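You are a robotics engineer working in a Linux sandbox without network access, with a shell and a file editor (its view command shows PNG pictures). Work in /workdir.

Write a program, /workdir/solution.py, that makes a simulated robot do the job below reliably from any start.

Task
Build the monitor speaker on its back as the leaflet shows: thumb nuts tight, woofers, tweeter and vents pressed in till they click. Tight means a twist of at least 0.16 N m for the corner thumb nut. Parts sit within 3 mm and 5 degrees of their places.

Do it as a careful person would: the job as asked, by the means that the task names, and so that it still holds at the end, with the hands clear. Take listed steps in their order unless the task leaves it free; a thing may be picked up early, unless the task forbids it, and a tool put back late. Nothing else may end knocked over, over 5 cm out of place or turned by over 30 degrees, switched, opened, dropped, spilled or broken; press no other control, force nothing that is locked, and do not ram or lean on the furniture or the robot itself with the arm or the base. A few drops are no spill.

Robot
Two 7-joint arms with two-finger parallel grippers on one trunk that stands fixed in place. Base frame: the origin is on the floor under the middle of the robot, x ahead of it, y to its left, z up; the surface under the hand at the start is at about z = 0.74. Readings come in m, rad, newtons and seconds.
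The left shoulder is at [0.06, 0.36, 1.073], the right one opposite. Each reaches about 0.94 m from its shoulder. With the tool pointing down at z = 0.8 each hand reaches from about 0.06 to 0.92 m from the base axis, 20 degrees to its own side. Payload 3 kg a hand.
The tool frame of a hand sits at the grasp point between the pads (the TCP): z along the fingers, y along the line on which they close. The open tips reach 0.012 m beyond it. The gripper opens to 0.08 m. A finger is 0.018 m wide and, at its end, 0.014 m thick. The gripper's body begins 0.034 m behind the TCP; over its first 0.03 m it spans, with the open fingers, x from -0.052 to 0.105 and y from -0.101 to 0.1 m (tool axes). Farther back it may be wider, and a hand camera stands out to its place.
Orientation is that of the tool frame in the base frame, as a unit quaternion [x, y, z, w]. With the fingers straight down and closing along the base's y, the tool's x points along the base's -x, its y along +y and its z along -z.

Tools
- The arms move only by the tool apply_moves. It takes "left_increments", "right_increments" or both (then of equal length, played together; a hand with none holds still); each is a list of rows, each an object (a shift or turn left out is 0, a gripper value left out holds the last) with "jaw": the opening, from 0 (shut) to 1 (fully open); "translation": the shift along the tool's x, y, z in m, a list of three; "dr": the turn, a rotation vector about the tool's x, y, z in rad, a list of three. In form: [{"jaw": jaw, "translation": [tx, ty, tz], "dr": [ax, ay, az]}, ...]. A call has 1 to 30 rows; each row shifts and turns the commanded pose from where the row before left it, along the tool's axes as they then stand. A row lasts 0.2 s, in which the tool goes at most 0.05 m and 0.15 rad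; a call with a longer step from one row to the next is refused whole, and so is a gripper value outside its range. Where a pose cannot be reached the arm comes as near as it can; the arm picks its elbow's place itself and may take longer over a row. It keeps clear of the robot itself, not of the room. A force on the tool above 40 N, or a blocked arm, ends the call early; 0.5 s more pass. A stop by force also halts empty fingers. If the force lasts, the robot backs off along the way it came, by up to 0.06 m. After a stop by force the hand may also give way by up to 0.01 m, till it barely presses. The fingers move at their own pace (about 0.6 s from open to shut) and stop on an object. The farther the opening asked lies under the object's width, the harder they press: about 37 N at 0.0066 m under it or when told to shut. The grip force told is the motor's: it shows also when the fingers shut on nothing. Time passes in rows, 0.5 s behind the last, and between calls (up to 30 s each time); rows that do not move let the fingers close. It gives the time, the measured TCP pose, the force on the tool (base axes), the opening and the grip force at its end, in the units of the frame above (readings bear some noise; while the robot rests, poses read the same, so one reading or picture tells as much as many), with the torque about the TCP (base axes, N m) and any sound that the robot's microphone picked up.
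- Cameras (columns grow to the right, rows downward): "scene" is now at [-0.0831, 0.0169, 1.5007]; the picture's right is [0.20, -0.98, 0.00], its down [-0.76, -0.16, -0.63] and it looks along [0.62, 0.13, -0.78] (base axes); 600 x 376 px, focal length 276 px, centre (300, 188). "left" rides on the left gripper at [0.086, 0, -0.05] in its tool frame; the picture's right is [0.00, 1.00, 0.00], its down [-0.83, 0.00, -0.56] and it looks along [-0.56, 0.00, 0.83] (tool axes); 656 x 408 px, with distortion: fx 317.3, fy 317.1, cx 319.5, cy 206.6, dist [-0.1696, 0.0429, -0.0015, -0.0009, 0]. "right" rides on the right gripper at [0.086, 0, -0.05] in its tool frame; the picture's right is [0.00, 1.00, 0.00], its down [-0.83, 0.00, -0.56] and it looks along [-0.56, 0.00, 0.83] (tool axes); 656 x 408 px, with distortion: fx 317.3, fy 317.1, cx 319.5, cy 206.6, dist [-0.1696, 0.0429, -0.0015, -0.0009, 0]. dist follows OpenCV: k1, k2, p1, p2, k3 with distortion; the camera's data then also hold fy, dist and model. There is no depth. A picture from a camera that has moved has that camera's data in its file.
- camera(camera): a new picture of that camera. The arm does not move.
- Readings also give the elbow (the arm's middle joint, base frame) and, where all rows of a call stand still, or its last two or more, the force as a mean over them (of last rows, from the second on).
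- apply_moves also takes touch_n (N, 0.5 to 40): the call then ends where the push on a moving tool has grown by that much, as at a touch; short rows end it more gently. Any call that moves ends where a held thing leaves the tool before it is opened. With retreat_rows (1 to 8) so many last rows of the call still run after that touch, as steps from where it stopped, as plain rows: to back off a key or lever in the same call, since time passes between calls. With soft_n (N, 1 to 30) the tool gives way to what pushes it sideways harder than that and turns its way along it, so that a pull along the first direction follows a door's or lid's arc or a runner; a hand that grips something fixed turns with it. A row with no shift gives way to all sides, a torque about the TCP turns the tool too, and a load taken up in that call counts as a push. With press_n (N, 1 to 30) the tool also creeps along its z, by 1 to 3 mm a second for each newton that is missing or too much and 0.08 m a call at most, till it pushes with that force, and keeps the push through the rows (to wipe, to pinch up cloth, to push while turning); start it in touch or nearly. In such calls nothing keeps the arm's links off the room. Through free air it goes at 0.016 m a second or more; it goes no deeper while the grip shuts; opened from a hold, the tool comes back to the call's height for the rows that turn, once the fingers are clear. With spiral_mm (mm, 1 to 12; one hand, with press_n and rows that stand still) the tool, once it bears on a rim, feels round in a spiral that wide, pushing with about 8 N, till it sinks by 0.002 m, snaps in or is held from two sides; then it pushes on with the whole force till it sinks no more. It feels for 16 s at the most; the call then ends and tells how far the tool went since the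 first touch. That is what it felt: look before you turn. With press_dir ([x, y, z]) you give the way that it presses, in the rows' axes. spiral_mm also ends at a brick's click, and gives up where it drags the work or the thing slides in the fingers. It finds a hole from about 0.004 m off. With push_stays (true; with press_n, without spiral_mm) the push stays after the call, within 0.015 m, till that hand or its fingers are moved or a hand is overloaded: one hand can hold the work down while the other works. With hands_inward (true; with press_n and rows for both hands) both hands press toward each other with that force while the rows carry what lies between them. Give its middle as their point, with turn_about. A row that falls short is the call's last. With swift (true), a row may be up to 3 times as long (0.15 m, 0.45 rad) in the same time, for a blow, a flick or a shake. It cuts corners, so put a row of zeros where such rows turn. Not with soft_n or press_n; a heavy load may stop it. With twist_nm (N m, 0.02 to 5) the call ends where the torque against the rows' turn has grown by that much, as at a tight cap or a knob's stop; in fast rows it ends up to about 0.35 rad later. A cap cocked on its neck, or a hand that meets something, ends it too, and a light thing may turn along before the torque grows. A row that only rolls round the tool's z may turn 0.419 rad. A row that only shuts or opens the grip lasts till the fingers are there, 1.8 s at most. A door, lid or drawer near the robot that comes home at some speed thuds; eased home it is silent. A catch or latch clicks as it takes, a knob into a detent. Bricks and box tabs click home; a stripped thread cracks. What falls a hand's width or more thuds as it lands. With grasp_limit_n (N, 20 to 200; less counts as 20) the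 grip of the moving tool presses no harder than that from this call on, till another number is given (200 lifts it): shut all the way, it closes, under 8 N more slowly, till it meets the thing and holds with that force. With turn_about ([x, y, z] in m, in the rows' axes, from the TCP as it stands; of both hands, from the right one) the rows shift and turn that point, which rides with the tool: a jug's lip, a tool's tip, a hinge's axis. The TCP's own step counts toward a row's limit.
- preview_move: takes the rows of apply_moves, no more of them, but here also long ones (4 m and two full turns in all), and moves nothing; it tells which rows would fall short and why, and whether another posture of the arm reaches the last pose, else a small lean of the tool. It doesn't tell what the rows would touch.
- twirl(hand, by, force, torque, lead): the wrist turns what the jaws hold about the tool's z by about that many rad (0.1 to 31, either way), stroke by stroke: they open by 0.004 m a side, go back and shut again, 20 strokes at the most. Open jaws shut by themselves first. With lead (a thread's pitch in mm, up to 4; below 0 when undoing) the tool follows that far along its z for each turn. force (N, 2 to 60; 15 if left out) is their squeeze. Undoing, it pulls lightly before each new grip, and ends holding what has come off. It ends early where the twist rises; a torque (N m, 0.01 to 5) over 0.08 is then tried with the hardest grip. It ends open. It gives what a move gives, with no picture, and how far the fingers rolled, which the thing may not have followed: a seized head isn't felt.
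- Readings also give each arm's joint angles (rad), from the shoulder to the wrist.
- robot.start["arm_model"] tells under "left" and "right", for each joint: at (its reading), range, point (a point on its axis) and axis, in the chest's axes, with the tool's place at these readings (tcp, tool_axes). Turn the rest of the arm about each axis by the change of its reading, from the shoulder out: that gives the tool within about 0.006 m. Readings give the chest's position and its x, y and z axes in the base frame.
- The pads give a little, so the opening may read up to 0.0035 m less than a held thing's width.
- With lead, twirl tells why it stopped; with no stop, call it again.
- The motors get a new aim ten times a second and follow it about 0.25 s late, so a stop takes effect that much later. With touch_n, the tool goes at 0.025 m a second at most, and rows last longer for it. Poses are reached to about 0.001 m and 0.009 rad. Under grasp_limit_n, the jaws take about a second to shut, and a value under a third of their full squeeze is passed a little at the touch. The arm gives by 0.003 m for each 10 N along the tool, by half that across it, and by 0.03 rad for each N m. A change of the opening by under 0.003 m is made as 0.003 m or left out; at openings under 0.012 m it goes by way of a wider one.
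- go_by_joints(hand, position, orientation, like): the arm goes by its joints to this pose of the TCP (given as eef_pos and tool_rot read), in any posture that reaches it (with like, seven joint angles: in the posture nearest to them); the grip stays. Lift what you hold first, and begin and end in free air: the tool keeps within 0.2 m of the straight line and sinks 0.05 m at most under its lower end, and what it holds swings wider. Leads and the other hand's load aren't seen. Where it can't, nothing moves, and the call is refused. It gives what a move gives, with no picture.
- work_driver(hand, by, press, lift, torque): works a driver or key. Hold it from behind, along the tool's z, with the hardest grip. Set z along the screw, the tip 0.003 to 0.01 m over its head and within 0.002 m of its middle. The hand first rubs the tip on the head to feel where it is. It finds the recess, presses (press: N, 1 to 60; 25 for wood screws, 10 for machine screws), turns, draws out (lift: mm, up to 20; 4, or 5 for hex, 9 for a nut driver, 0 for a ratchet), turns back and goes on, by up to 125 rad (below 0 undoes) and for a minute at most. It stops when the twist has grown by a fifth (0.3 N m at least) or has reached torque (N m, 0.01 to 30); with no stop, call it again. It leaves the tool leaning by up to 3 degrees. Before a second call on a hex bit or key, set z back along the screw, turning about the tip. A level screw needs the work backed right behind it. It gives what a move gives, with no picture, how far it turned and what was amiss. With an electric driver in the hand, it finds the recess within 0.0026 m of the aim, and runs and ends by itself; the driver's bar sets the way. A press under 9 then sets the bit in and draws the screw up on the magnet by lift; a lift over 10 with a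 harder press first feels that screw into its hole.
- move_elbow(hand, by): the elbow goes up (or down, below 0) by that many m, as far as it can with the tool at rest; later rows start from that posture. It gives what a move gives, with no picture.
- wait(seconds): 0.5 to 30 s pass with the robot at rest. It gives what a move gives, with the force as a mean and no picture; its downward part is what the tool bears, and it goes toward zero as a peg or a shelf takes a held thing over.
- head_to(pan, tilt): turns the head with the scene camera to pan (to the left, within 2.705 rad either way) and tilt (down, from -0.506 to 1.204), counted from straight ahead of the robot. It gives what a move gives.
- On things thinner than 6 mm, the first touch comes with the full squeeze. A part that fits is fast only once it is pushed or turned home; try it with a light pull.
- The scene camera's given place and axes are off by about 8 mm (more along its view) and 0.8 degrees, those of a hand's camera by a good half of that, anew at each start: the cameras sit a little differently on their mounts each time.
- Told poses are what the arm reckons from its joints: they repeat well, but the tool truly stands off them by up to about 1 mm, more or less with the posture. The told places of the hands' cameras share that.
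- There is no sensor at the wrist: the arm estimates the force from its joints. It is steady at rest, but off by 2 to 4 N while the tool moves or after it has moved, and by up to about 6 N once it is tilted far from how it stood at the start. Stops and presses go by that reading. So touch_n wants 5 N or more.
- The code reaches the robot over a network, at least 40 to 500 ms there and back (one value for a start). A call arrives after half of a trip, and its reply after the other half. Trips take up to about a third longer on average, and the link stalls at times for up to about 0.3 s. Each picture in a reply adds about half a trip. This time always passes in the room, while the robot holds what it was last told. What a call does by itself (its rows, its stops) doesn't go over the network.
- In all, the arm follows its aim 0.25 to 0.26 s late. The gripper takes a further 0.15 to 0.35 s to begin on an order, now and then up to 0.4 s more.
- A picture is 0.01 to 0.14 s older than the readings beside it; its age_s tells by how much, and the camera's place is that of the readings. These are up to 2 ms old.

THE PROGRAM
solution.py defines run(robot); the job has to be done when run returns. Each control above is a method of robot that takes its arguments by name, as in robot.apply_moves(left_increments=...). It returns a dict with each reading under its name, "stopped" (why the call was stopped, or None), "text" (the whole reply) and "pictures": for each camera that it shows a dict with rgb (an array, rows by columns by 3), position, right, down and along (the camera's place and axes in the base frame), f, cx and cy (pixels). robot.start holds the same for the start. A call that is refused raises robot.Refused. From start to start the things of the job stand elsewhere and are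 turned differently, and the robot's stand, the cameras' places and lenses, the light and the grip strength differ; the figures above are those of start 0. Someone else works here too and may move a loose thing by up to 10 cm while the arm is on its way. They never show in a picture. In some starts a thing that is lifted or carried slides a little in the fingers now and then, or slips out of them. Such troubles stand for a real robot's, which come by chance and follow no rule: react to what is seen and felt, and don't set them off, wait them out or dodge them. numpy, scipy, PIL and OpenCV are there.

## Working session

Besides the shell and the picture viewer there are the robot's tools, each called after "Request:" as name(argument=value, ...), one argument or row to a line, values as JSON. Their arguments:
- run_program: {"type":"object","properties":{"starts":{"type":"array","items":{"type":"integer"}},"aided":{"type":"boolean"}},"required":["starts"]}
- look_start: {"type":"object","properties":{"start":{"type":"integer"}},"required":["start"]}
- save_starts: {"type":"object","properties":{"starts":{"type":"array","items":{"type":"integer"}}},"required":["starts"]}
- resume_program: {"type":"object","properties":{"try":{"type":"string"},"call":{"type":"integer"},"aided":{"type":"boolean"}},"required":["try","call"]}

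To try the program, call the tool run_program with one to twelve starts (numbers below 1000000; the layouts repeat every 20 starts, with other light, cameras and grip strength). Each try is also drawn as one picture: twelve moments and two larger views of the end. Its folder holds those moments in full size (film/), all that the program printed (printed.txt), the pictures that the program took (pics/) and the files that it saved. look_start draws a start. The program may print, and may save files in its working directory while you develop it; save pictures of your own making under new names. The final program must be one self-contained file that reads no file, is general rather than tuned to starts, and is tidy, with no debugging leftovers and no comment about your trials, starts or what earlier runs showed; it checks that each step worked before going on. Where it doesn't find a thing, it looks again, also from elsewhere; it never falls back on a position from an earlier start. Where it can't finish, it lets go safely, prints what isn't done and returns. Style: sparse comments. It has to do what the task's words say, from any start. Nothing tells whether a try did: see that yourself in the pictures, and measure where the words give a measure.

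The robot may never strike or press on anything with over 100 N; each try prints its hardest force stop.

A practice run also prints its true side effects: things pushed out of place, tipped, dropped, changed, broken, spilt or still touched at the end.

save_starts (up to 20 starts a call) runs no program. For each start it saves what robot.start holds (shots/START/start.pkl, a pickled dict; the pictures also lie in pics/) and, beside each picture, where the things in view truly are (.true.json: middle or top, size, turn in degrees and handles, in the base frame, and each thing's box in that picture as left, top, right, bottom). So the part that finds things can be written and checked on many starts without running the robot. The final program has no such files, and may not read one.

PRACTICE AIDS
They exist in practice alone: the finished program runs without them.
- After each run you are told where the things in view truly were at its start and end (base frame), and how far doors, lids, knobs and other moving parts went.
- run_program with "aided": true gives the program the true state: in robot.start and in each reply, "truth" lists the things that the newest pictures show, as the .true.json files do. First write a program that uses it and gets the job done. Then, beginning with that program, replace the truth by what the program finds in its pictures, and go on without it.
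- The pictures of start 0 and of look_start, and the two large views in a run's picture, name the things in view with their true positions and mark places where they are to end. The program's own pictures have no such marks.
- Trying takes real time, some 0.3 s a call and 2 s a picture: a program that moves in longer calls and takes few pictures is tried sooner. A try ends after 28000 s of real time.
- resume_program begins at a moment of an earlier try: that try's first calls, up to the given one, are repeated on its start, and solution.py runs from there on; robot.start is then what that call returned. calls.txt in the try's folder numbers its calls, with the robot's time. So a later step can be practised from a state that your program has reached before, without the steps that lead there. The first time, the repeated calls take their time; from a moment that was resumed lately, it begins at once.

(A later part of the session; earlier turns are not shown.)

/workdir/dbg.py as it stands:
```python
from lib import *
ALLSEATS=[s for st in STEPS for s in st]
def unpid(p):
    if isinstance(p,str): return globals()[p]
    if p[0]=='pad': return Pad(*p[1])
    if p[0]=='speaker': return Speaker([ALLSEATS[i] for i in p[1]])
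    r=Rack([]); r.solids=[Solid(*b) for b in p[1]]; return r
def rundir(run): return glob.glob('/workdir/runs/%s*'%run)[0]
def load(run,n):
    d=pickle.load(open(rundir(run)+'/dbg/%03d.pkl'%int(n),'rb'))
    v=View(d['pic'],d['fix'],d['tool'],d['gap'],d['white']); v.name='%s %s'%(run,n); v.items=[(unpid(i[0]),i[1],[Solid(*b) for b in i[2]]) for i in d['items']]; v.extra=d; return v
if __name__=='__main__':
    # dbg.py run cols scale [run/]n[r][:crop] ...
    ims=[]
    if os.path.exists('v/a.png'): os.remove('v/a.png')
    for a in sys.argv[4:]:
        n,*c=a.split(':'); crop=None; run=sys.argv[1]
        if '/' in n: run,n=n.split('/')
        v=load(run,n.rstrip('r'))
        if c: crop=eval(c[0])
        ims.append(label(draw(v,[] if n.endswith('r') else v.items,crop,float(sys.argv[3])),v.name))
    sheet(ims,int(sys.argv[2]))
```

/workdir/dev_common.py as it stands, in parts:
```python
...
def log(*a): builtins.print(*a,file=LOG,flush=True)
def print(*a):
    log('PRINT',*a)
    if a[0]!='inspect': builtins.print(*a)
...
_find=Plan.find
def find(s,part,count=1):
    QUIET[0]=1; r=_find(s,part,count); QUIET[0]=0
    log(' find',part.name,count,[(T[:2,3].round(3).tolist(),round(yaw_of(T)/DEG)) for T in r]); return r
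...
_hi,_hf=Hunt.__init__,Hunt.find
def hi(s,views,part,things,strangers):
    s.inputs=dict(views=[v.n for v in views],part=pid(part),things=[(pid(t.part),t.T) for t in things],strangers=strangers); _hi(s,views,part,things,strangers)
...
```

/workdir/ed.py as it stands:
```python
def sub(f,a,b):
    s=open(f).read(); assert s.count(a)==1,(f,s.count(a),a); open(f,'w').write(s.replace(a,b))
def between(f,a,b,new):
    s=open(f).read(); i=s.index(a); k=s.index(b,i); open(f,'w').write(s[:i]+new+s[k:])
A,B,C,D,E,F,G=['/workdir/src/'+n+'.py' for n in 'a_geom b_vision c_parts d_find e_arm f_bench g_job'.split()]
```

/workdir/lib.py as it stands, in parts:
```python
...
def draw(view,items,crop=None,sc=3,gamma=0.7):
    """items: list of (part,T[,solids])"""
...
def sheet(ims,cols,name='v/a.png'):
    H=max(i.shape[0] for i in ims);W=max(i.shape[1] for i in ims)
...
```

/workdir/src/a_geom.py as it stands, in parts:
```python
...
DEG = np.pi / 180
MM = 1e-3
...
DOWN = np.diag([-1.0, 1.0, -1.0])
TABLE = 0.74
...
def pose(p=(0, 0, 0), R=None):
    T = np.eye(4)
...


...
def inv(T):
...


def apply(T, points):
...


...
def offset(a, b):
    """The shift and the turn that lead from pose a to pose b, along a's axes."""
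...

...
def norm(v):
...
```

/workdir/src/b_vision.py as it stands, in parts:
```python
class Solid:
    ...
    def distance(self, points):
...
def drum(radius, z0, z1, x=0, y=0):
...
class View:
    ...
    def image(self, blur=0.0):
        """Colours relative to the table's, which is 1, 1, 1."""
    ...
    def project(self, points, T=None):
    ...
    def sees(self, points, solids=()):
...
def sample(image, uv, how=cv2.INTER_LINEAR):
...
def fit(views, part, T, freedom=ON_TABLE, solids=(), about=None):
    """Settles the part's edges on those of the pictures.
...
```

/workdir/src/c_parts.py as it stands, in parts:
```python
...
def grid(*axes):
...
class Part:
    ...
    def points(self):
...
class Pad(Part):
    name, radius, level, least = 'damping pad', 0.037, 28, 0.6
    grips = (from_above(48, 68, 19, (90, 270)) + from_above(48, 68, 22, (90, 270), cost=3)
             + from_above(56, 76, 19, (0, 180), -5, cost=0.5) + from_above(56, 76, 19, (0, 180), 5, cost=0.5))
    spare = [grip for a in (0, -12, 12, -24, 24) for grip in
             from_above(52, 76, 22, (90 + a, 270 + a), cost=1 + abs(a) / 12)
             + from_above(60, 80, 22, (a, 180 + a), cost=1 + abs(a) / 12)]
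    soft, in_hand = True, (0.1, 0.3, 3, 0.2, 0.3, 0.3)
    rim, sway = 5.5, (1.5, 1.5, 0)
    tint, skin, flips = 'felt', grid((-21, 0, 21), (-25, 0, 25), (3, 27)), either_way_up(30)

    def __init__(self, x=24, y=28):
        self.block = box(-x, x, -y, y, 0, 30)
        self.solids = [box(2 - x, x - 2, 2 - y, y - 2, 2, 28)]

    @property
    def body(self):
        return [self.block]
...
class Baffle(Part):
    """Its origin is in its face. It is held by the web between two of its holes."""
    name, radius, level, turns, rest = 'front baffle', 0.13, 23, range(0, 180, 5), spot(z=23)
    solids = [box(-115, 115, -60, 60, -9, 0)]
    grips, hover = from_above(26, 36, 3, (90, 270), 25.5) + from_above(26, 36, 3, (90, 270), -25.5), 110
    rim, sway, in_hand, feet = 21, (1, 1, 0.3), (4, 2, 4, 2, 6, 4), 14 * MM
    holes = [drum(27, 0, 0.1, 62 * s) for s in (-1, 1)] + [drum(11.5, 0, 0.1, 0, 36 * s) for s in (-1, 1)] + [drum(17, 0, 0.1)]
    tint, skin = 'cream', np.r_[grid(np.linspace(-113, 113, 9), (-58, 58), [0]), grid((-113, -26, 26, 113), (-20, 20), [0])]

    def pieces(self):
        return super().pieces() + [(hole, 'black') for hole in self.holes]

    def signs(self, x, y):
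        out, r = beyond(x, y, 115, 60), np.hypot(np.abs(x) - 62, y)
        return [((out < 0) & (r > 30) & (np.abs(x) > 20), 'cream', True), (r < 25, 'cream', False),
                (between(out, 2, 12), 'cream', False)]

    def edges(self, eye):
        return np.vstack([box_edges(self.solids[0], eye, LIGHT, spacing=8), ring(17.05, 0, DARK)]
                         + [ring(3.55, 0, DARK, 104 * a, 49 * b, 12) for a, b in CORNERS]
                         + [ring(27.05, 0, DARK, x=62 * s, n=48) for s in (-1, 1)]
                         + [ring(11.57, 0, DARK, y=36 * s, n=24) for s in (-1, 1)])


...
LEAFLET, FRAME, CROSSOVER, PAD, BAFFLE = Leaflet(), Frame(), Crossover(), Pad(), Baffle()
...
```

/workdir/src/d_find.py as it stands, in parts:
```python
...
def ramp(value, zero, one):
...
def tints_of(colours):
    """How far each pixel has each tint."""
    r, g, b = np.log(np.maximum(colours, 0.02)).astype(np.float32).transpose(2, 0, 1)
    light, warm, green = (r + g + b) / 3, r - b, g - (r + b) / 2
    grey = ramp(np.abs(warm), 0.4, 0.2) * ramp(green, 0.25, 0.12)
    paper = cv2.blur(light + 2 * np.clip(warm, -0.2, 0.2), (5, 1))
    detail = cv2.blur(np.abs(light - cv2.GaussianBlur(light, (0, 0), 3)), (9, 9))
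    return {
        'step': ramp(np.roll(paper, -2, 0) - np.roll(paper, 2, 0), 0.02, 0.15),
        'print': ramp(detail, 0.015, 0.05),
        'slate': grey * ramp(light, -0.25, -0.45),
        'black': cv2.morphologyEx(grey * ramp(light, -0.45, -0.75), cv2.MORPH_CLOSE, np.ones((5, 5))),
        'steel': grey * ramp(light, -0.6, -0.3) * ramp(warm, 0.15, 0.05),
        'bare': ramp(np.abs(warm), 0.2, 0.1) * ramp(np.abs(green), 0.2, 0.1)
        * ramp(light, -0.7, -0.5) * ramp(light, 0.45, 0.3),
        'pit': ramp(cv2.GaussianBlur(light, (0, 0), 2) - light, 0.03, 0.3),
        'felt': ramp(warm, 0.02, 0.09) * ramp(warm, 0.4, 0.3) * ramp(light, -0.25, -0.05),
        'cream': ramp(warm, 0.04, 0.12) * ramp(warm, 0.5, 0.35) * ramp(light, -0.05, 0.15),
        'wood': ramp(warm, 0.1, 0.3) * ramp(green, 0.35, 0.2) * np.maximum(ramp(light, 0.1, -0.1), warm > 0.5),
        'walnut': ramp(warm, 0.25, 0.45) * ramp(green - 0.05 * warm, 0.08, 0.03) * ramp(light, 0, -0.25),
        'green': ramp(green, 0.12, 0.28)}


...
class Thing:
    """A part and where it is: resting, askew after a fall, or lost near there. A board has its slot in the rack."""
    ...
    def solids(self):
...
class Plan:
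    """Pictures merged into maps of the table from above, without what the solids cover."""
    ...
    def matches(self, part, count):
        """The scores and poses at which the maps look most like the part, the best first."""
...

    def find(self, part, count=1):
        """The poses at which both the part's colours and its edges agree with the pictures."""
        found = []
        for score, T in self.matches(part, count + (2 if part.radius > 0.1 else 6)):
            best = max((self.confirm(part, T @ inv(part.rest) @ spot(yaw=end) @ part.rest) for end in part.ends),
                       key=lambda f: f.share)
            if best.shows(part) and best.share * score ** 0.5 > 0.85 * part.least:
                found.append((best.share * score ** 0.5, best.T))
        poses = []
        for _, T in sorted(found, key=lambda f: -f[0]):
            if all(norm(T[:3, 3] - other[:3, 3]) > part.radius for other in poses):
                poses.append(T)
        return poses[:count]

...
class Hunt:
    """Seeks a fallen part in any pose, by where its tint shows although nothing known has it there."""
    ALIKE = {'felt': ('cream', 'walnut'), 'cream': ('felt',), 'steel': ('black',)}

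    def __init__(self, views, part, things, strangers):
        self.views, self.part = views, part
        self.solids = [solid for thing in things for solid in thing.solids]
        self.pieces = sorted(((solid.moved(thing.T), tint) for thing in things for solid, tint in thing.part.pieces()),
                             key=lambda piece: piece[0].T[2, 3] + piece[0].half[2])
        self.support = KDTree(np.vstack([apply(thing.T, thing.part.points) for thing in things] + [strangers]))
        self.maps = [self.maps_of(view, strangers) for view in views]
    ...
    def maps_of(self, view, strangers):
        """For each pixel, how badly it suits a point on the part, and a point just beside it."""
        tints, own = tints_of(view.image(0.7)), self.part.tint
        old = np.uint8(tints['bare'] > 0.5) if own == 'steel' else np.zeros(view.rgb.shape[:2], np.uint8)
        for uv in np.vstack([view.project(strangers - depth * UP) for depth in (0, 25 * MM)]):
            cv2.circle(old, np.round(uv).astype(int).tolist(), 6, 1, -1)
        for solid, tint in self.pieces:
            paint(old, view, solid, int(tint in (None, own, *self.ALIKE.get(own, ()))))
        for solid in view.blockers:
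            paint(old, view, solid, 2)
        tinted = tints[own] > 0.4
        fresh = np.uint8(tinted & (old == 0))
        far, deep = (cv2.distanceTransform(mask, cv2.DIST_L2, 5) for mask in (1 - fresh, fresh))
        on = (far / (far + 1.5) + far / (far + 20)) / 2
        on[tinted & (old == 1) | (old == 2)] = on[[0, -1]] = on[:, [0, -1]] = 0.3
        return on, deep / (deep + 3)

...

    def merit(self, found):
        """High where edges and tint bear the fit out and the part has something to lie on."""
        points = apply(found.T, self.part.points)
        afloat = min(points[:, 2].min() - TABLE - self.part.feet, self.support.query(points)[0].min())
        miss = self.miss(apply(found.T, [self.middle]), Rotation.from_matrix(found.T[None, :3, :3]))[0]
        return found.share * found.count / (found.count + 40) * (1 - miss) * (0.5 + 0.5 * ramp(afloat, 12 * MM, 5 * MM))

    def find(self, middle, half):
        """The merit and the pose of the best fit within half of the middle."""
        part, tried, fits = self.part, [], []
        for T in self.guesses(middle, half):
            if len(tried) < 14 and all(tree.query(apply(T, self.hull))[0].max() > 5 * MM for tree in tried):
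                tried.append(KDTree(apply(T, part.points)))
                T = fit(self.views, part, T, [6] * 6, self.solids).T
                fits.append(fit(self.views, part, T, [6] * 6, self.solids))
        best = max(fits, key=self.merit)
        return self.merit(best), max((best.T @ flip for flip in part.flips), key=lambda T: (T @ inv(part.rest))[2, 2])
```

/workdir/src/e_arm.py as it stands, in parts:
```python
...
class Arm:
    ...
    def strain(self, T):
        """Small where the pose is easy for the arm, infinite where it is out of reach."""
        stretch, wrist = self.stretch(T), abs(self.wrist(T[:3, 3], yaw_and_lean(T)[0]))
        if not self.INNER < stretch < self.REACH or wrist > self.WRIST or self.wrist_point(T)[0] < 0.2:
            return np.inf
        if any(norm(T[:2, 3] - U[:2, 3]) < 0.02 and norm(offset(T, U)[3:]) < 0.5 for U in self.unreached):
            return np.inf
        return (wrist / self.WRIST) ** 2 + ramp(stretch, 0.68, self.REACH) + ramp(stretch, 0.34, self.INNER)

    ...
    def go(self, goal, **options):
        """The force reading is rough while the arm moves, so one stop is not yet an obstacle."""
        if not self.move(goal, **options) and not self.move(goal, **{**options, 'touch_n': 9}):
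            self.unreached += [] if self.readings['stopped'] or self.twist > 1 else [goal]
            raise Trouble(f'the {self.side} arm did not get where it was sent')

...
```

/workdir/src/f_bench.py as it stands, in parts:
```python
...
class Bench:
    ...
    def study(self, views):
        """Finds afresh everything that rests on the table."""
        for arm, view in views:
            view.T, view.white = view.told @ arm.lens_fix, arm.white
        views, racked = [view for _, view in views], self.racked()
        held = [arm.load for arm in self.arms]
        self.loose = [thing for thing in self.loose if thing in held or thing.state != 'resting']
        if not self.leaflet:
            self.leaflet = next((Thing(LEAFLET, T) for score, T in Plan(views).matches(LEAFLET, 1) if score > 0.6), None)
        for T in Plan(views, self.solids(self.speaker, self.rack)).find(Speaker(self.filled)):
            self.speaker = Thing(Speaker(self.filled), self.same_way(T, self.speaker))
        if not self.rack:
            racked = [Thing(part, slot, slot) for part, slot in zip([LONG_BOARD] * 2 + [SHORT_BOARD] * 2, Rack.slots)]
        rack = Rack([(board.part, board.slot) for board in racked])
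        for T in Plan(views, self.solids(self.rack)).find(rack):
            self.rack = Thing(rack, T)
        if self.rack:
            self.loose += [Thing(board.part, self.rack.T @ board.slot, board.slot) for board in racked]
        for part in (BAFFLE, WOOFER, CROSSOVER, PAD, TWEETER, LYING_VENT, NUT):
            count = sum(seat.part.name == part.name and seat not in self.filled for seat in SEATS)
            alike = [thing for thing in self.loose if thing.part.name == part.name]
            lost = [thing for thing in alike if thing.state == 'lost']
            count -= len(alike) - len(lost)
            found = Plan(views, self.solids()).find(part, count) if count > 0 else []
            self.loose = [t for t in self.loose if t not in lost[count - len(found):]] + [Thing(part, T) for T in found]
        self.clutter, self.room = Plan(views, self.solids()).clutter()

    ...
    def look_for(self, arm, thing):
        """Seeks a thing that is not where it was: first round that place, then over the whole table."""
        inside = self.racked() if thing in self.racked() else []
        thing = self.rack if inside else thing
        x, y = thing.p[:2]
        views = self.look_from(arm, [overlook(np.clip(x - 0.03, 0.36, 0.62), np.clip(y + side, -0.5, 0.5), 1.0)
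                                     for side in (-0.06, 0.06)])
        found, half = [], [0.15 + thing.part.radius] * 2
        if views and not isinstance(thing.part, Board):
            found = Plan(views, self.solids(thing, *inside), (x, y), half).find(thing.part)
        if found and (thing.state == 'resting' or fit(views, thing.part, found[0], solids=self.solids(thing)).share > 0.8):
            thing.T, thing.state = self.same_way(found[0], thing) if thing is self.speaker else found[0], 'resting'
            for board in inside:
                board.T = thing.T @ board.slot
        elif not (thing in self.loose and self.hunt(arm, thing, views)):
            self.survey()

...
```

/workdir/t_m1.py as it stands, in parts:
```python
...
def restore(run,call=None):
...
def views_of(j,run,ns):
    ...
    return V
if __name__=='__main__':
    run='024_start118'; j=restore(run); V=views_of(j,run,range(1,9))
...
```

Request:
run_program(
  starts=[129,121],
  aided=true,
)

```text
start 129: the program ran to its end; ended at 908 s after 464 calls; force stops 0; side effects: none; picture: runs/032_start129/film.png
truly, at the start (base frame, m): speaker frame middle [0.612, 0.069, 0.792], turned -87.0 degrees; crossover board middle [0.654, -0.215, 0.75], turned 80.0 degrees; damping pad middle [0.547, 0.435, 0.755], turned -177.0 degrees; damping pad middle [0.499, 0.353, 0.755], turned 116.0 degrees; long side board middle [0.703, 0.32, 0.783], turned -105.0 degrees; long side board middle [0.747, 0.309, 0.783], turned -105.0 degrees; short side board middle [0.674, 0.388, 0.783], turned -105.0 degrees; short side board middle [0.645, 0.276, 0.783], turned -105.0 degrees; front baffle middle [0.442, 0.112, 0.758], turned -96.0 degrees; corner thumb nut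 middle [0.458, -0.141, 0.747], turned -96.0 degrees; corner thumb nut middle [0.731, -0.323, 0.747], turned 116.0 degrees; corner thumb nut middle [0.375, -0.12, 0.747], turned 51.0 degrees; corner thumb nut middle [0.671, -0.091, 0.747], turned 127.0 degrees; tweeter middle [0.736, -0.089, 0.752], turned -37.0 degrees; bass vent middle [0.398, -0.192, 0.751], turned 3.0 degrees; bass vent middle [0.656, -0.318, 0.751], turned -140.0 degrees
truly, at the end (base frame, m): speaker frame middle [0.612, 0.069, 0.792], turned -87.0 degrees; crossover board middle [0.612, 0.068, 0.764], turned 93.0 degrees; damping pad middle [0.608, 0.131, 0.769], turned 93.0 degrees; damping pad middle [0.616, 0.005, 0.769], turned 93.0 degrees; long side board middle [0.702, 0.321, 0.783], turned -105.0 degrees; long side board middle [0.703, 0.14, 0.781], turned -93.0 degrees; short side board middle [0.674, 0.388, 0.783], turned -105.0 degrees; short side board middle [0.645, 0.276, 0.783], turned -105.0 degrees; front baffle middle [0.442, 0.112, 0.758], turned -96.0 degrees; corner thumb nut middle [0.458, -0.141, 0.747], turned -96.0 degrees; corner thumb nut middle [0.731, -0.323, 0.747], turned 116.0 degrees; corner thumb nut middle [0.375, -0.12, 0.747], turned 51.0 degrees; corner thumb nut middle [0.671, -0.091, 0.747], turned 127.0 degrees; tweeter middle [0.736, -0.089, 0.752], turned -37.0 degrees; bass vent middle [0.398, -0.192, 0.751], turned 3.0 degrees; bass vent middle [0.656, -0.318, 0.751], turned -140.0 degrees
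crossover board: the crossover board slipped out of the fingers
damping pad: the damping pad slipped out of the fingers
damping pad: the damping pad slipped out of the fingers
long side board: the long side board slipped out of the fingers
long side board: no long side board was found within reach
GIVEN UP long side board
stopped: no long side board was found within reach
not done: a long side board is not fitted; a long side board is not fitted; a short side board is not fitted; a short side board is not fitted; a front baffle is not fitted; a thumb nut is not fitted; a thumb nut is not fitted; a thumb nut is not fitted; a thumb nut is not fitted; a tweeter is not fitted; a bass vent is not fitted; a bass vent is not fitted; a woofer is not fitted; a woofer is not fitted

start 121: the program ran to its end; ended at 870 s after 364 calls; force stops 0; side effects: none; picture: runs/032_start121/film.png
truly, at the start (base frame, m): speaker frame middle [0.623, 0.116, 0.792], turned -92.0 degrees; crossover board middle [0.49, -0.04, 0.75], turned -168.0 degrees; damping pad middle [0.409, 0.466, 0.755], turned -172.0 degrees; damping pad middle [0.414, 0.367, 0.755], turned -94.0 degrees; long side board middle [0.567, 0.388, 0.783], turned -66.0 degrees; long side board middle [0.609, 0.406, 0.783], turned -66.0 degrees; short side board middle [0.503, 0.423, 0.783], turned -66.0 degrees; short side board middle [0.549, 0.317, 0.783], turned -66.0 degrees; front baffle middle [0.457, 0.13, 0.758], turned -90.0 degrees; corner thumb nut middle [0.412, -0.183, 0.747], turned -137.0 degrees; corner thumb nut middle [0.45, -0.295, 0.747], turned -77.0 degrees; corner thumb nut middle [0.384, -0.118, 0.747], turned -84.0 degrees; corner thumb nut middle [0.452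, -0.113, 0.747], turned 20.0 degrees; tweeter middle [0.736, -0.18, 0.752], turned 55.0 degrees; bass vent middle [0.663, -0.229, 0.751], turned -112.0 degrees; bass vent middle [0.567, -0.236, 0.751], turned -135.0 degrees
truly, at the end (base frame, m): speaker frame middle [0.623, 0.116, 0.792], turned -92.0 degrees; crossover board middle [0.623, 0.116, 0.764], turned 88.0 degrees; damping pad middle [0.621, 0.053, 0.769], turned 87.0 degrees; damping pad middle [0.625, 0.178, 0.769], turned -92.0 degrees; long side board middle [0.567, 0.388, 0.783], turned -66.0 degrees; long side board middle [0.609, 0.406, 0.783], turned -66.0 degrees; short side board middle [0.503, 0.423, 0.783], turned -66.0 degrees; short side board middle [0.549, 0.317, 0.783], turned -66.0 degrees; front baffle middle [0.457, 0.13, 0.758], turned -90.0 degrees; corner thumb nut middle [0.412, -0.183, 0.747], turned -137.0 degrees; corner thumb nut middle [0.45, -0.295, 0.747], turned -77.0 degrees; corner thumb nut middle [0.384, -0.118, 0.747], turned -84.0 degrees; corner thumb nut middle [0.452, -0.113, 0.747], turned 20.0 degrees; tweeter middle [0.736, -0.18, 0.752], turned 55.0 degrees; bass vent middle [0.663, -0.229, 0.751], turned -112.0 degrees; bass vent middle [0.567, -0.236, 0.751], turned -135.0 degrees
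crossover board: the crossover board slipped out of the fingers
damping pad: the damping pad slipped out of the fingers
damping pad: the damping pad slipped out of the fingers
damping pad: the right arm did not get where it was sent
damping pad: the right arm did not get where it was sent
damping pad: the right arm did not get where it was sent
damping pad: the right arm did not get where it was sent
damping pad: the right arm did not get where it was sent
damping pad: the right arm did not get where it was sent
damping pad: the right arm did not get where it was sent
GIVEN UP damping pad
stopped: the right arm did not get where it was sent
not done: a damping pad is not fitted; a long side board is not fitted; a long side board is not fitted; a short side board is not fitted; a short side board is not fitted; a front baffle is not fitted; a thumb nut is not fitted; a thumb nut is not fitted; a thumb nut is not fitted; a thumb nut is not fitted; a tweeter is not fitted; a bass vent is not fitted; a bass vent is not fitted; a woofer is not fitted; a woofer is not fitted
```

```bash
cd /workdir && for r in 032_start129 032_start121; do echo $r; grep -n "PRINT\|^-- \(look_for\|survey\|relay\|raise\|hunt\)" runs/$r/log.txt | grep -v inspect | cut -c1-150 | head -34; done
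```

```text
032_start129
75:PRINT drop
77:PRINT crossover board: the crossover board slipped out of the fingers
78:-- look_for left crossover board
86:-- hunt left crossover board 
95:PRINT hunt #77 crossover board 6 merit 0.62 [611.  68. 765.] tilt 3 (array([0., 0., 1.]), 0)
146:PRINT drop
148:PRINT damping pad: the damping pad slipped out of the fingers
149:-- look_for left damping pad
155:-- hunt left damping pad 
164:PRINT hunt #133 damping pad 6 merit 0.73 [584. 207. 763.] tilt 14 (array([-1., -1.,  0.]), 14)
165:-- relay damping pad 
194:-- look_for left damping pad
238:-- relay damping pad 
272:PRINT drop
274:PRINT damping pad: the damping pad slipped out of the fingers
275:-- look_for left damping pad
342:PRINT drop
344:PRINT long side board: the long side board slipped out of the fingers
345:-- look_for left long side board
350:-- hunt left long side board 
359:PRINT hunt #291 long side board 6 merit 0.25 [725. 136. 802.] tilt 34 (array([22., -4., 21.]), 44)
360:-- survey
383:PRINT hunt #314 long side board 8 merit 0.45 [702. 141. 784.] tilt 41 (array([-1.,  1.,  3.]), 44)
384:-- look_for left long side board
390:-- hunt left long side board 
398:PRINT hunt #332 long side board 6 merit 0.58 [704. 139. 782.] tilt 43 (array([ 1., -1.,  1.]), 44)
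399:-- raise_board long side board 
400:-- relay long side board 
401:-- survey
422:PRINT hunt #353 long side board 8 merit 0.19 [717. 138. 780.] tilt 86 (array([14., -2., -1.]), 44)
423:-- look_for left long side board
429:-- hunt left long side board 
435:PRINT hunt #369 long side board 6 merit 0.34 [699. 141. 789.] tilt 38 (array([-4.,  1.,  8.]), 44)
436:-- survey
032_start121
71:PRINT drop
73:PRINT crossover board: the crossover board slipped out of the fingers
74:-- look_for left crossover board
78:-- hunt left crossover board 
83:PRINT hunt #67 crossover board 6 merit 0.56 [603.  91. 751.] tilt 174 (array([  1.,  -3., -17.]), 8)
84:-- relay crossover board 
85:-- survey
107:PRINT hunt #87 crossover board 8 merit 0.46 [601.  93. 768.] tilt 11 (array([-1., -1., -0.]), 8)
108:-- look_for left crossover board
114:-- hunt left crossover board 
119:PRINT hunt #101 crossover board 6 merit 0.46 [600.  90. 752.] tilt 174 (array([ -2.,  -4., -16.]), 8)
120:-- relay crossover board 
121:-- survey
142:PRINT hunt #120 crossover board 8 merit 0.45 [601.  93. 767.] tilt 10 (array([-1., -1., -1.]), 8)
143:-- look_for left crossover board
150:-- hunt left crossover board 
159:PRINT hunt #139 crossover board 6 merit 0.53 [603.  90. 751.] tilt 174 (array([  1.,  -4., -17.]), 8)
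160:-- relay crossover board 
161:-- survey
183:PRINT hunt #159 crossover board 8 merit 0.45 [601.  93. 768.] tilt 11 (array([-1., -1., -0.]), 8)
184:-- look_for left crossover board
190:-- hunt left crossover board 
196:PRINT hunt #174 crossover board 6 merit 0.46 [601.  94. 767.] tilt 6 (array([-1., -0., -1.]), 8)
250:PRINT drop
252:PRINT damping pad: the damping pad slipped out of the fingers
253:-- look_for left damping pad
258:-- hunt left damping pad 
264:PRINT hunt #227 damping pad 6 merit 0.44 [623.  53. 776.] tilt 36 (array([ 1., -1.,  7.]), 0)
265:-- relay damping pad 
288:-- look_for right damping pad
335:-- look_for left damping pad
357:PRINT drop
359:PRINT damping pad: the damping pad slipped out of the fingers
360:-- look_for left damping pad
```

```bash
cd /workdir && cat > t_h3.py <<'EOF'
from t_m1 import *
def hunt_of(f):
    run=f.split('/')[1]; d=pickle.load(open(f,'rb')); V=[load(run,n) for n in d['views']]; j=restore(run)
    for v in V: a=j.arms[v.extra['side']=='right']; v.T=v.told@a.lens_fix; v.white=a.white
    return d,Hunt(V,unpid(d['part']),[Thing(unpid(p),T) for p,T in d['things']],d['strangers'])
def err(d,part,T):
    c=apply(T,(part.points.min(0)+part.points.max(0))/2)
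    if not d['truth']: return 99,99
    tr=min(d['truth'],key=lambda x:norm(x['centre']-c)); t=np.arccos(T[2,2])/DEG; u=tr['tilt']
    if len(part.flips)==2: u=min(u,180-u)
    return norm(c-tr['centre'])*1e3,abs(t-u)
if __name__=='__main__':
    ims=[]
    for a in sys.argv[2:]:
        r,n=a.split('/'); d,h=hunt_of('runs/%s/hunts/%s.pkl'%(r,n)); m,T=h.find(d['middle'],d['half']); print(a,m,err(d,h.part,T)); A=[];Bm=[]
        for v,(on,bes) in list(zip(h.views,h.maps))[-6:]:
            S=int(sys.argv[1]); c=v.project(apply(T,h.middle)).astype(int); x0,y0=np.clip(c-S//2,0,v.size-S); crop=(x0,y0,x0+S,y0+S)
            A.append(draw(v,[(h.part,T,h.solids)],crop,260/S)); Bm.append(cv2.resize(np.dstack([on*255]*3).astype(np.uint8)[y0:y0+S,x0:x0+S],A[-1].shape[1::-1]))
        while len(A)<6: A.append(0*A[0]); Bm.append(0*A[0])
        ims+=A+Bm
    sheet(ims,6)
EOF
python t_h3.py 260 032_start129/291 032_start121/227; sed -n '360,385p' runs/032_start121/log.txt | cut -c1-250
```

```text
032_start129/291 0.24229837260283926 (30.479545153790873, np.float64(11.0846660292356))
032_start121/227 0.3862441547244089 (7.888764774399766, np.float64(79.52329406662035))
-- look_for left damping pad
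  #301 740s l x4  [624.4 170.9 929.9] -92.4 [-0. -1. -1.] g62.0 0N m-0.36 J0.3,0.0 
  #302 744s l x14  [593.6 117.8 999.6] 0.0 [-1. -2.  0.] g80.0 0N m-0.23 J0.1,0.1 
  #304 747s l x3  [594.5 236.6 999.6] -0.1 [-1. -1.  1.] g80.0 0N m-0.24 J0.0,0.1 
 find damping pad 1 []
-- hunt left damping pad 
  #306 750s l x6  [570.9 150.8 999.4] 27.1 [-1. -1.  0.] g80.0 0N m-0.15 J0.1,-0.0 
  #308 754s l x9  [ 579.9  219.  1000.2] -43.3 [-1. -1. -1.] g80.0 0N m-0.23 J0.1,0.0 
  #310 757s l x9  [647.3 232.6 999.9] -113.5 [-0.  0.  2.] g80.0 0N m-0.10 J0.1,-0.0 
  #312 760s l x9  [683.7 174.9 999.8] 176.7 [ 0. -2.  0.] g80.0 0N m-0.06 J0.2,-0.1 
PRINT hunt #313 damping pad 6 merit 0.36 [625. 177. 780.] tilt 86 (array([-0., -1., 11.]), 0)
-- survey
  #314 772s l x25  [ 386.2  313.3 1029.1] 0.0 [-1. -2. -0.] g80.0 0N m-0.07 J0.2,0.1 
  #316 774s l x5  [576.5 312.9 999.2] -0.3 [-2. -0.  1.] g80.0 0N m-0.30 J0.2,-0.0 
  #318 777s l x6  [576.9  42.3 999.7] -0.2 [-1. -2.  0.] g80.0 0N m-0.20 J0.4,-0.0 
  #320 780s l x5  [ 385.7   43.8 1029.5] -0.2 [-1.  0.  2.] g80.0 0N m-0.24 J0.5,0.2 
  #322 784s l x13  [ 299.9  601.1 1048.4] -0.3 [-1. -2.  2.] g80.0 0N m-0.20 J-0.4,-0.3 
  #323 786s l go_by_joints  [ 300.   600.  1049.8] -0.2 [-1. -1.  0.] g80.0 0N m-0.02 J-0.0,0.0 
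  #324 788s r x5  [ 385.  -405.6 1030.9] -0.5 [-2. -2.  1.] g79.6 0N m-0.14 J0.0,-0.0 
  #326 791s r x5  [ 575.2 -407.  1000.3] -0.3 [ 0. -1. -1.] g79.6 0N m-0.16 J0.0,-0.0 
  #328 794s r x7  [ 576.8 -137.4  998.6] -0.3 [-1. -1. -0.] g79.6 0N m-0.13 J0.2,0.0 
  #330 798s r x5  [ 387.5 -134.8 1029.4] -0.3 [-2. -0. -1.] g79.6 0N m-0.13 J0.3,0.2 
 find speaker frame 1 [([0.622, 0.115], 88)]
 find board rack 1 [([0.565, 0.387], -66)]
 find front baffle 1 [([0.456, 0.13], 90)]
 find woofer 2 [([0.692, -0.074], 4), ([0.755, 0.326], 10)]
```

View /workdir/v/a.png

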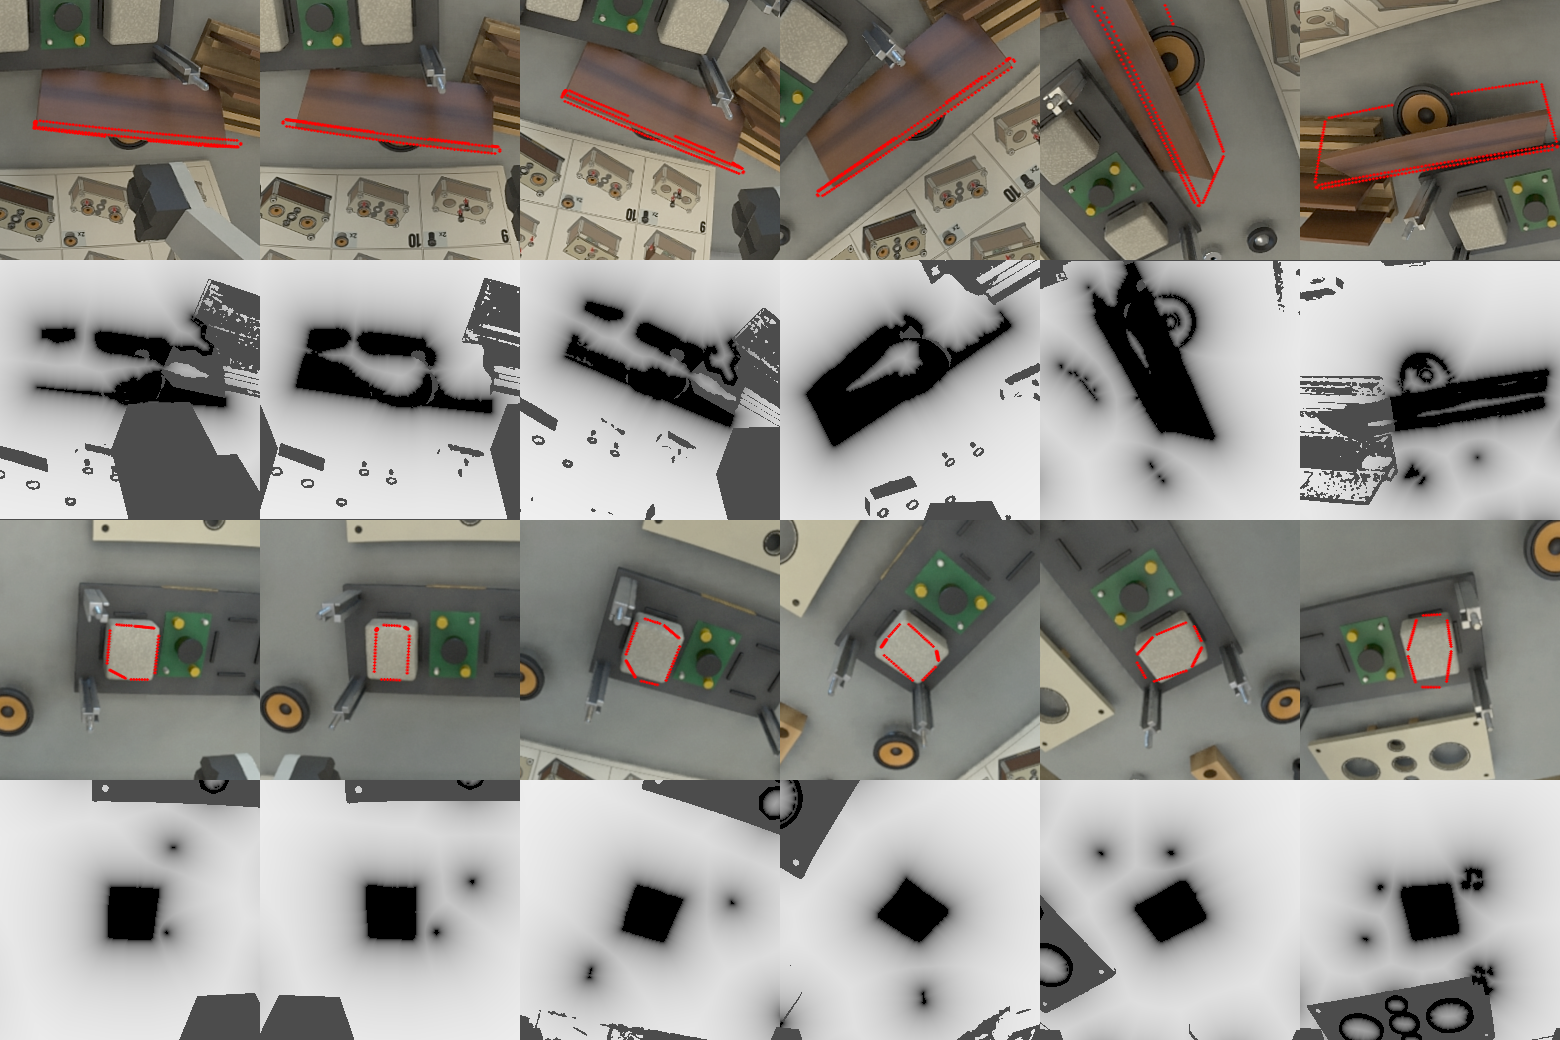

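```bash
cd /workdir && cat > t_h4.py <<'EOF'
from t_h3 import *
def logc(v,P,S=()):
    ok=v.sees(P,S)
    if ok.sum()<3: return np.zeros((0,4))
    c=np.log(np.maximum(sample(v.image(1),v.project(P[ok])[:,None])[:,0],.02)); r,g,b=c.T
    return np.c_[(r+g+b)/3,r-b,g-(r+b)/2,r-g]
f=lambda L:' '.join(str(x) for x in np.percentile(np.vstack(L),[5,50,95],axis=0).T) if L and len(np.vstack(L)) else ''
d,h=hunt_of('runs/032_start129/hunts/332.pkl'); P=apply(d['T'],grid(np.linspace(-85,85,30),[0],np.linspace(8,62,10)))
for v in h.views: print('board',f([logc(v,P,h.solids)]))
for run in sorted(glob.glob('runs/02[47]_start*'))[::2]:
    run=run[5:]
    try: j=restore(run)
    except Exception: continue
    V=views_of(j,run,range(1,9)); S=[];Tp=[];Fr=[];Tb=[]
    for a,v in V:
        for t in j.loose:
            if t.part is PAD:
                e=apply(inv(t.T),v.eye); Tp.append(logc(v,apply(t.T,grid((-10,0,10),(-10,0,10),[30])),j.solids(t)))
                for s in(-1,1):
                    if s*e[0]>0.12: S.append(logc(v,apply(t.T,grid([24*s],(-15,0,15),(8,15,22))),j.solids(t)))
                    if s*e[1]>0.12: S.append(logc(v,apply(t.T,grid((-15,0,15),[28*s],(8,15,22))),j.solids(t)))
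                Tb.append(logc(v,apply(t.T,np.r_[grid((-29,29),(-15,0,15),[0]),grid((-15,0,15),(-33,33),[0])]),j.solids()))
        Fr.append(logc(v,apply(j.speaker.T,grid(np.linspace(-80,80,9),(-45,-10,10,45),[14])),j.solids()))
    g=lambda L:f([x[:,:2] for x in L])
    print(run[9:],'top',g(Tp),'side',g(S),'frame',g(Fr),'shade',g(Tb))
EOF
python t_h4.py; grep -n -B3 -A1 "PRINT damping pad: the right" runs/032_start121/log.txt | cut -c1-330 | head -12
```

```text
board [-0.89 -0.6  -0.44] [0.03 0.29 0.62] [-0.16 -0.14 -0.09] [0.17 0.28 0.41]
board [-0.75 -0.57 -0.4 ] [0.09 0.51 0.72] [-0.15 -0.1  -0.05] [0.19 0.35 0.42]
board [-1.03 -0.75 -0.59] [0.04 0.3  0.53] [-0.15 -0.13 -0.1 ] [0.16 0.28 0.38]
board [-0.95 -0.73 -0.56] [0.13 0.6  0.8 ] [-0.14 -0.07 -0.03] [0.2  0.37 0.43]
board [-0.86 -0.63 -0.45] [0.36 0.7  0.82] [-0.13 -0.05 -0.02] [0.31 0.41 0.44]
board [-0.78 -0.6  -0.47] [0.27 0.48 0.62] [-0.13 -0.1  -0.06] [0.26 0.34 0.38]
110 top [0.11 0.22 0.36] [0.13 0.16 0.18] side [-0.68 -0.48 -0.29] [0.09 0.13 0.19] frame  shade [-0.49 -0.31 -0.2 ] [-0.03  0.02  0.07]
112 top [0.04 0.24 0.33] [0.11 0.13 0.17] side [-0.58 -0.38 -0.2 ] [0.05 0.12 0.17] frame  shade [-0.52 -0.34 -0.17] [-0.02  0.01  0.04]
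114 top [0.17 0.29 0.37] [0.1  0.12 0.16] side [-0.65 -0.44 -0.08] [0.05 0.11 0.15] frame  shade [-0.5  -0.34 -0.19] [-0.03  0.01  0.06]
116 top [0.13 0.3  0.37] [0.09 0.14 0.15] side [-0.63 -0.38 -0.13] [0.03 0.12 0.17] frame  shade [-0.55 -0.34 -0.15] [-0.02  0.01  0.04]
118 top [0.16 0.28 0.41] [0.12 0.13 0.16] side [-0.62 -0.34  0.2 ] [0.04 0.12 0.15] frame  shade [-0.52 -0.36 -0.14] [-0.05  0.01  0.05]
120 top [0.   0.2  0.29] [0.12 0.14 0.16] side [-0.61 -0.45 -0.26] [0.04 0.12 0.17] frame  shade [-0.63 -0.36 -0.1 ] [-0.02  0.01  0.05]
122 top [0.16 0.27 0.35] [0.11 0.12 0.14] side [-0.66 -0.36 -0.15] [-0.01  0.04  0.21] frame  shade [-0.57 -0.32 -0.14] [-0.03  0.02  0.05]
124 top [0.09 0.33 0.38] [0.12 0.15 0.17] side [-0.75 -0.4  -0.2 ] [0.11 0.17 0.21] frame  shade [-0.57 -0.29 -0.17] [-0.03  0.01  0.08]
126 top [0.16 0.29 0.36] [0.09 0.11 0.15] side [-0.78 -0.32  0.02] [0.01 0.09 0.18] frame  shade [-0.55 -0.31 -0.19] [-0.03  0.03  0.06]
128 top [0.19 0.25 0.32] [0.1  0.11 0.15] side [-0.69 -0.37  0.03] [-0.02  0.09  0.17] frame  shade [-0.65 -0.3  -0.14] [-0.05  0.    0.05]
392-  #332 820s r x16  [ 897.  -612.   928.9] -23.7 [-2.  2. -1.] g75.6 0N m0.11 J-0.0,-0.2 
393-  #333 822s r x3 touch=12 [ 897.6 -611.6  926.6] -23.7 [-1. -1. -1.] g75.6 0N m0.19 J-0.0,-0.2 stopped in row 1: TOUCH
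394-  #334 824s r x3 touch=9 [ 897.7 -611.1  925.8] -23.5 [-2. -1. -0.] g75.6 0N m0.25 J-0.0,-0.2 stopped in row 1: TOUCH
395:PRINT damping pad: the right arm did not get where it was sent
396--- relay damping pad 
--
399-  #336 827s r x1  [ 898.9 -612.7  929.7] -23.4 [-2. -0. -0.] g75.6 0N m0.04 J-0.0,-0.2 
400-  #337 828s r x3 touch=12 [ 899.2 -612.2  926.1] -23.4 [-2.  0.  0.] g75.4 0N m0.16 J-0.0,-0.2 stopped in row 1: TOUCH
401-  #338 830s r x3 touch=9 [ 898.5 -611.4  924. ] -23.7 [-0.  2.  1.] g75.6 0N m0.11 J-0.0,-0.2 stopped in row 1: TOUCH
402:PRINT damping pad: the right arm did not get where it was sent
403--- relay damping pad 
--
```

```bash
cd /workdir && cat > e1.py <<'EOF'
from ed import *
sub(D,"'walnut': ramp(warm, 0.25, 0.45) *","'wool': ramp(warm, 0.04, 0.1) * ramp(warm, 0.4, 0.3) * ramp(light, -0.95, -0.7),\n        'walnut': ramp(r - g, 0.08, 0.18) *")
sub(C,"tint, skin, flips = 'felt',","tint, skin, flips = 'wool',")
sub(D,"{'felt': ('cream', 'walnut'), 'cream': ('felt',),","{'wool': ('cream', 'walnut'), 'cream': ('wool',),")
sub(D,"tints_of(view.image(0.7)), self.part.tint","tints_of(view.image(1)), self.part.tint")
sub(C,"holes = [drum(27, 0, 0.1, 62 * s) for s in (-1, 1)] + [drum(11.5, 0, 0.1, 0, 36 * s) for s in (-1, 1)] + [drum(17, 0, 0.1)]",
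"holes = [drum(radius, -9, 0.1, x, y) for radius, x, y in ((17, 0, 0), (27, -62, 0), (27, 62, 0), (11.5, 0, -36), (11.5, 0, 36))]")
sub(C,"[(hole, 'black') for hole in self.holes]","[(hole, 'hole') for hole in self.holes]")
sub(D,"'steel': ('black',)}","'steel': ('black', 'hole'), 'black': ('hole',)}")
between(D,"    def merit(self, found):","    def find(self, middle",'''    def merit(self, found):
        """High where edges and tint bear the fit out, and the part lies on something but in nothing."""
        points = apply(found.T, self.part.points)
        afloat = min(points[:, 2].min() - TABLE - self.part.feet, self.support.query(points)[0].min())
        inside = points[:, 2] < TABLE - 3 * MM
        for solid, tint in self.pieces:
            inside = inside & (solid.distance(points) > 0) if tint == 'hole' else inside | (solid.distance(points) < -3 * MM)
        miss = self.miss(apply(found.T, [self.middle]), Rotation.from_matrix(found.T[None, :3, :3]))[0]
        sound = min(ramp(afloat, 12 * MM, 5 * MM), ramp(inside.mean(), 0.06, 0.01))
        return found.share * found.count / (found.count + 40) * (1 - miss) * (1 + sound) / 2

''')
sub(D,'''                T = fit(self.views, part, T, [6] * 6, self.solids).T
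                fits.append(fit(self.views, part, T, [6] * 6, self.solids))
        best = max(fits, key=self.merit)
''','''                fits.append(self.refine(T))
        best = max(fits, key=self.merit)
        best = max(best, self.refine(best.T @ pose(self.middle, DOWN) @ pose(-self.middle)), key=self.merit)
''')
sub(D,'''    def find(self, middle''','''    def refine(self, T):
        return fit(self.views, self.part, fit(self.views, self.part, T, [6] * 6, self.solids).T, [6] * 6, self.solids)

    def find(self, middle''')
# strangers
sub(D,'''    def find(self, part, count=1):
        """The poses at which both the part's colours and its edges agree with the pictures."""
        found = []
        for score, T in self.matches(part, count + (2 if part.radius > 0.1 else 6)):
''','''    def find(self, part, count=1, strangers=()):
        """The poses, off the strangers, at which both the part's colours and its edges agree with the pictures."""
        found = []
        for score, T in self.matches(part, count + (2 if part.radius > 0.1 else 6)):
            if len(strangers) and (np.hypot(*(strangers[:, :2] - T[:2, 3]).T) < 0.4 * part.radius).sum() > 400 * part.radius - 3:
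                continue
''')
sub(F,"found = Plan(views, self.solids()).find(part, count) if count > 0 else []","found = Plan(views, self.solids()).find(part, count, self.strangers if lost else ()) if count > 0 else []")
sub(F,"(x, y), half).find(thing.part)","(x, y), half).find(thing.part, 1, self.strangers if thing.state == 'lost' else ())")
sub('/workdir/dev_common.py',"def find(s,part,count=1):\n    QUIET[0]=1; r=_find(s,part,count)","def find(s,part,count=1,*a):\n    QUIET[0]=1; r=_find(s,part,count,*a)")
sub(E,"        if any(norm(T[:2, 3] - U[:2, 3]) < 0.02 and norm(offset(T, U)[3:]) < 0.5 for U in self.unreached):","        if sum(norm(T[:2, 3] - U[:2, 3]) < 0.02 and norm(offset(T, U)[3:]) < 0.5 for U in self.unreached) > 1:")
sub(E,"self.unreached += [] if self.readings['stopped'] or self.twist > 1 else [goal]","self.unreached += [goal] * (0 if self.twist > 1 else 1 if self.readings['stopped'] else 2)")
EOF
python e1.py; cat > t_h5.py <<'EOF'
from t_h3 import *
import time
from multiprocessing import Pool
def one(f):
    d,h=hunt_of(f); t=time.time(); np.random.seed(0); m,T=h.find(d['middle'],d['half']); e=err(d,h.part,T)
    return '%s/%s %s v%d %.2f e%.0f,%.0f%s'%(f.split('/')[1].replace('_start','_'),f.split('/')[-1][:-4],h.part.name.split()[0 if h.part.name[0] in 'ls' else -1][:5],len(h.views),m,*e,' BAD' if e[0]>4 or e[1]>7 else '')
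if __name__=='__main__':
    fs=[f for p in sys.argv[1:] for f in sorted(glob.glob('runs/%s*/hunts/*.pkl'%p),key=lambda f:(f.split('/')[1],int(f.split('/')[-1][:-4])))]
    with Pool(2) as P: R=P.map(one,fs)
    for i in range(0,len(R),3): print(' | '.join(R[i:i+3]))
EOF
OMP_NUM_THREADS=1 python t_h5.py 032
```

```text
032_121/67 board v6 0.47 e2,1 | 032_121/87 board v8 0.46 e2,2 | 032_121/101 board v6 0.45 e2,1
032_121/120 board v8 0.17 e17,157 BAD | 032_121/139 board v6 0.46 e2,2 | 032_121/159 board v8 0.45 e1,3
032_121/174 board v6 0.46 e2,2 | 032_121/227 pad v6 0.81 e2,0 | 032_121/313 pad v6 0.81 e2,1
032_129/77 board v6 0.62 e1,3 | 032_129/133 pad v6 0.75 e1,0 | 032_129/291 long v6 0.62 e1,1
032_129/314 long v8 0.51 e1,1 | 032_129/332 long v6 0.66 e1,0 | 032_129/353 long v8 0.23 e8,14 BAD
032_129/369 long v6 0.51 e3,5 | 032_129/387 long v8 0.28 e90,38 BAD | 032_129/404 long v6 0.49 e4,5
032_129/422 long v8 0.20 e24,13 BAD | 032_129/440 long v6 0.65 e1,0 | 032_129/459 long v8 0.25 e15,35 BAD
```

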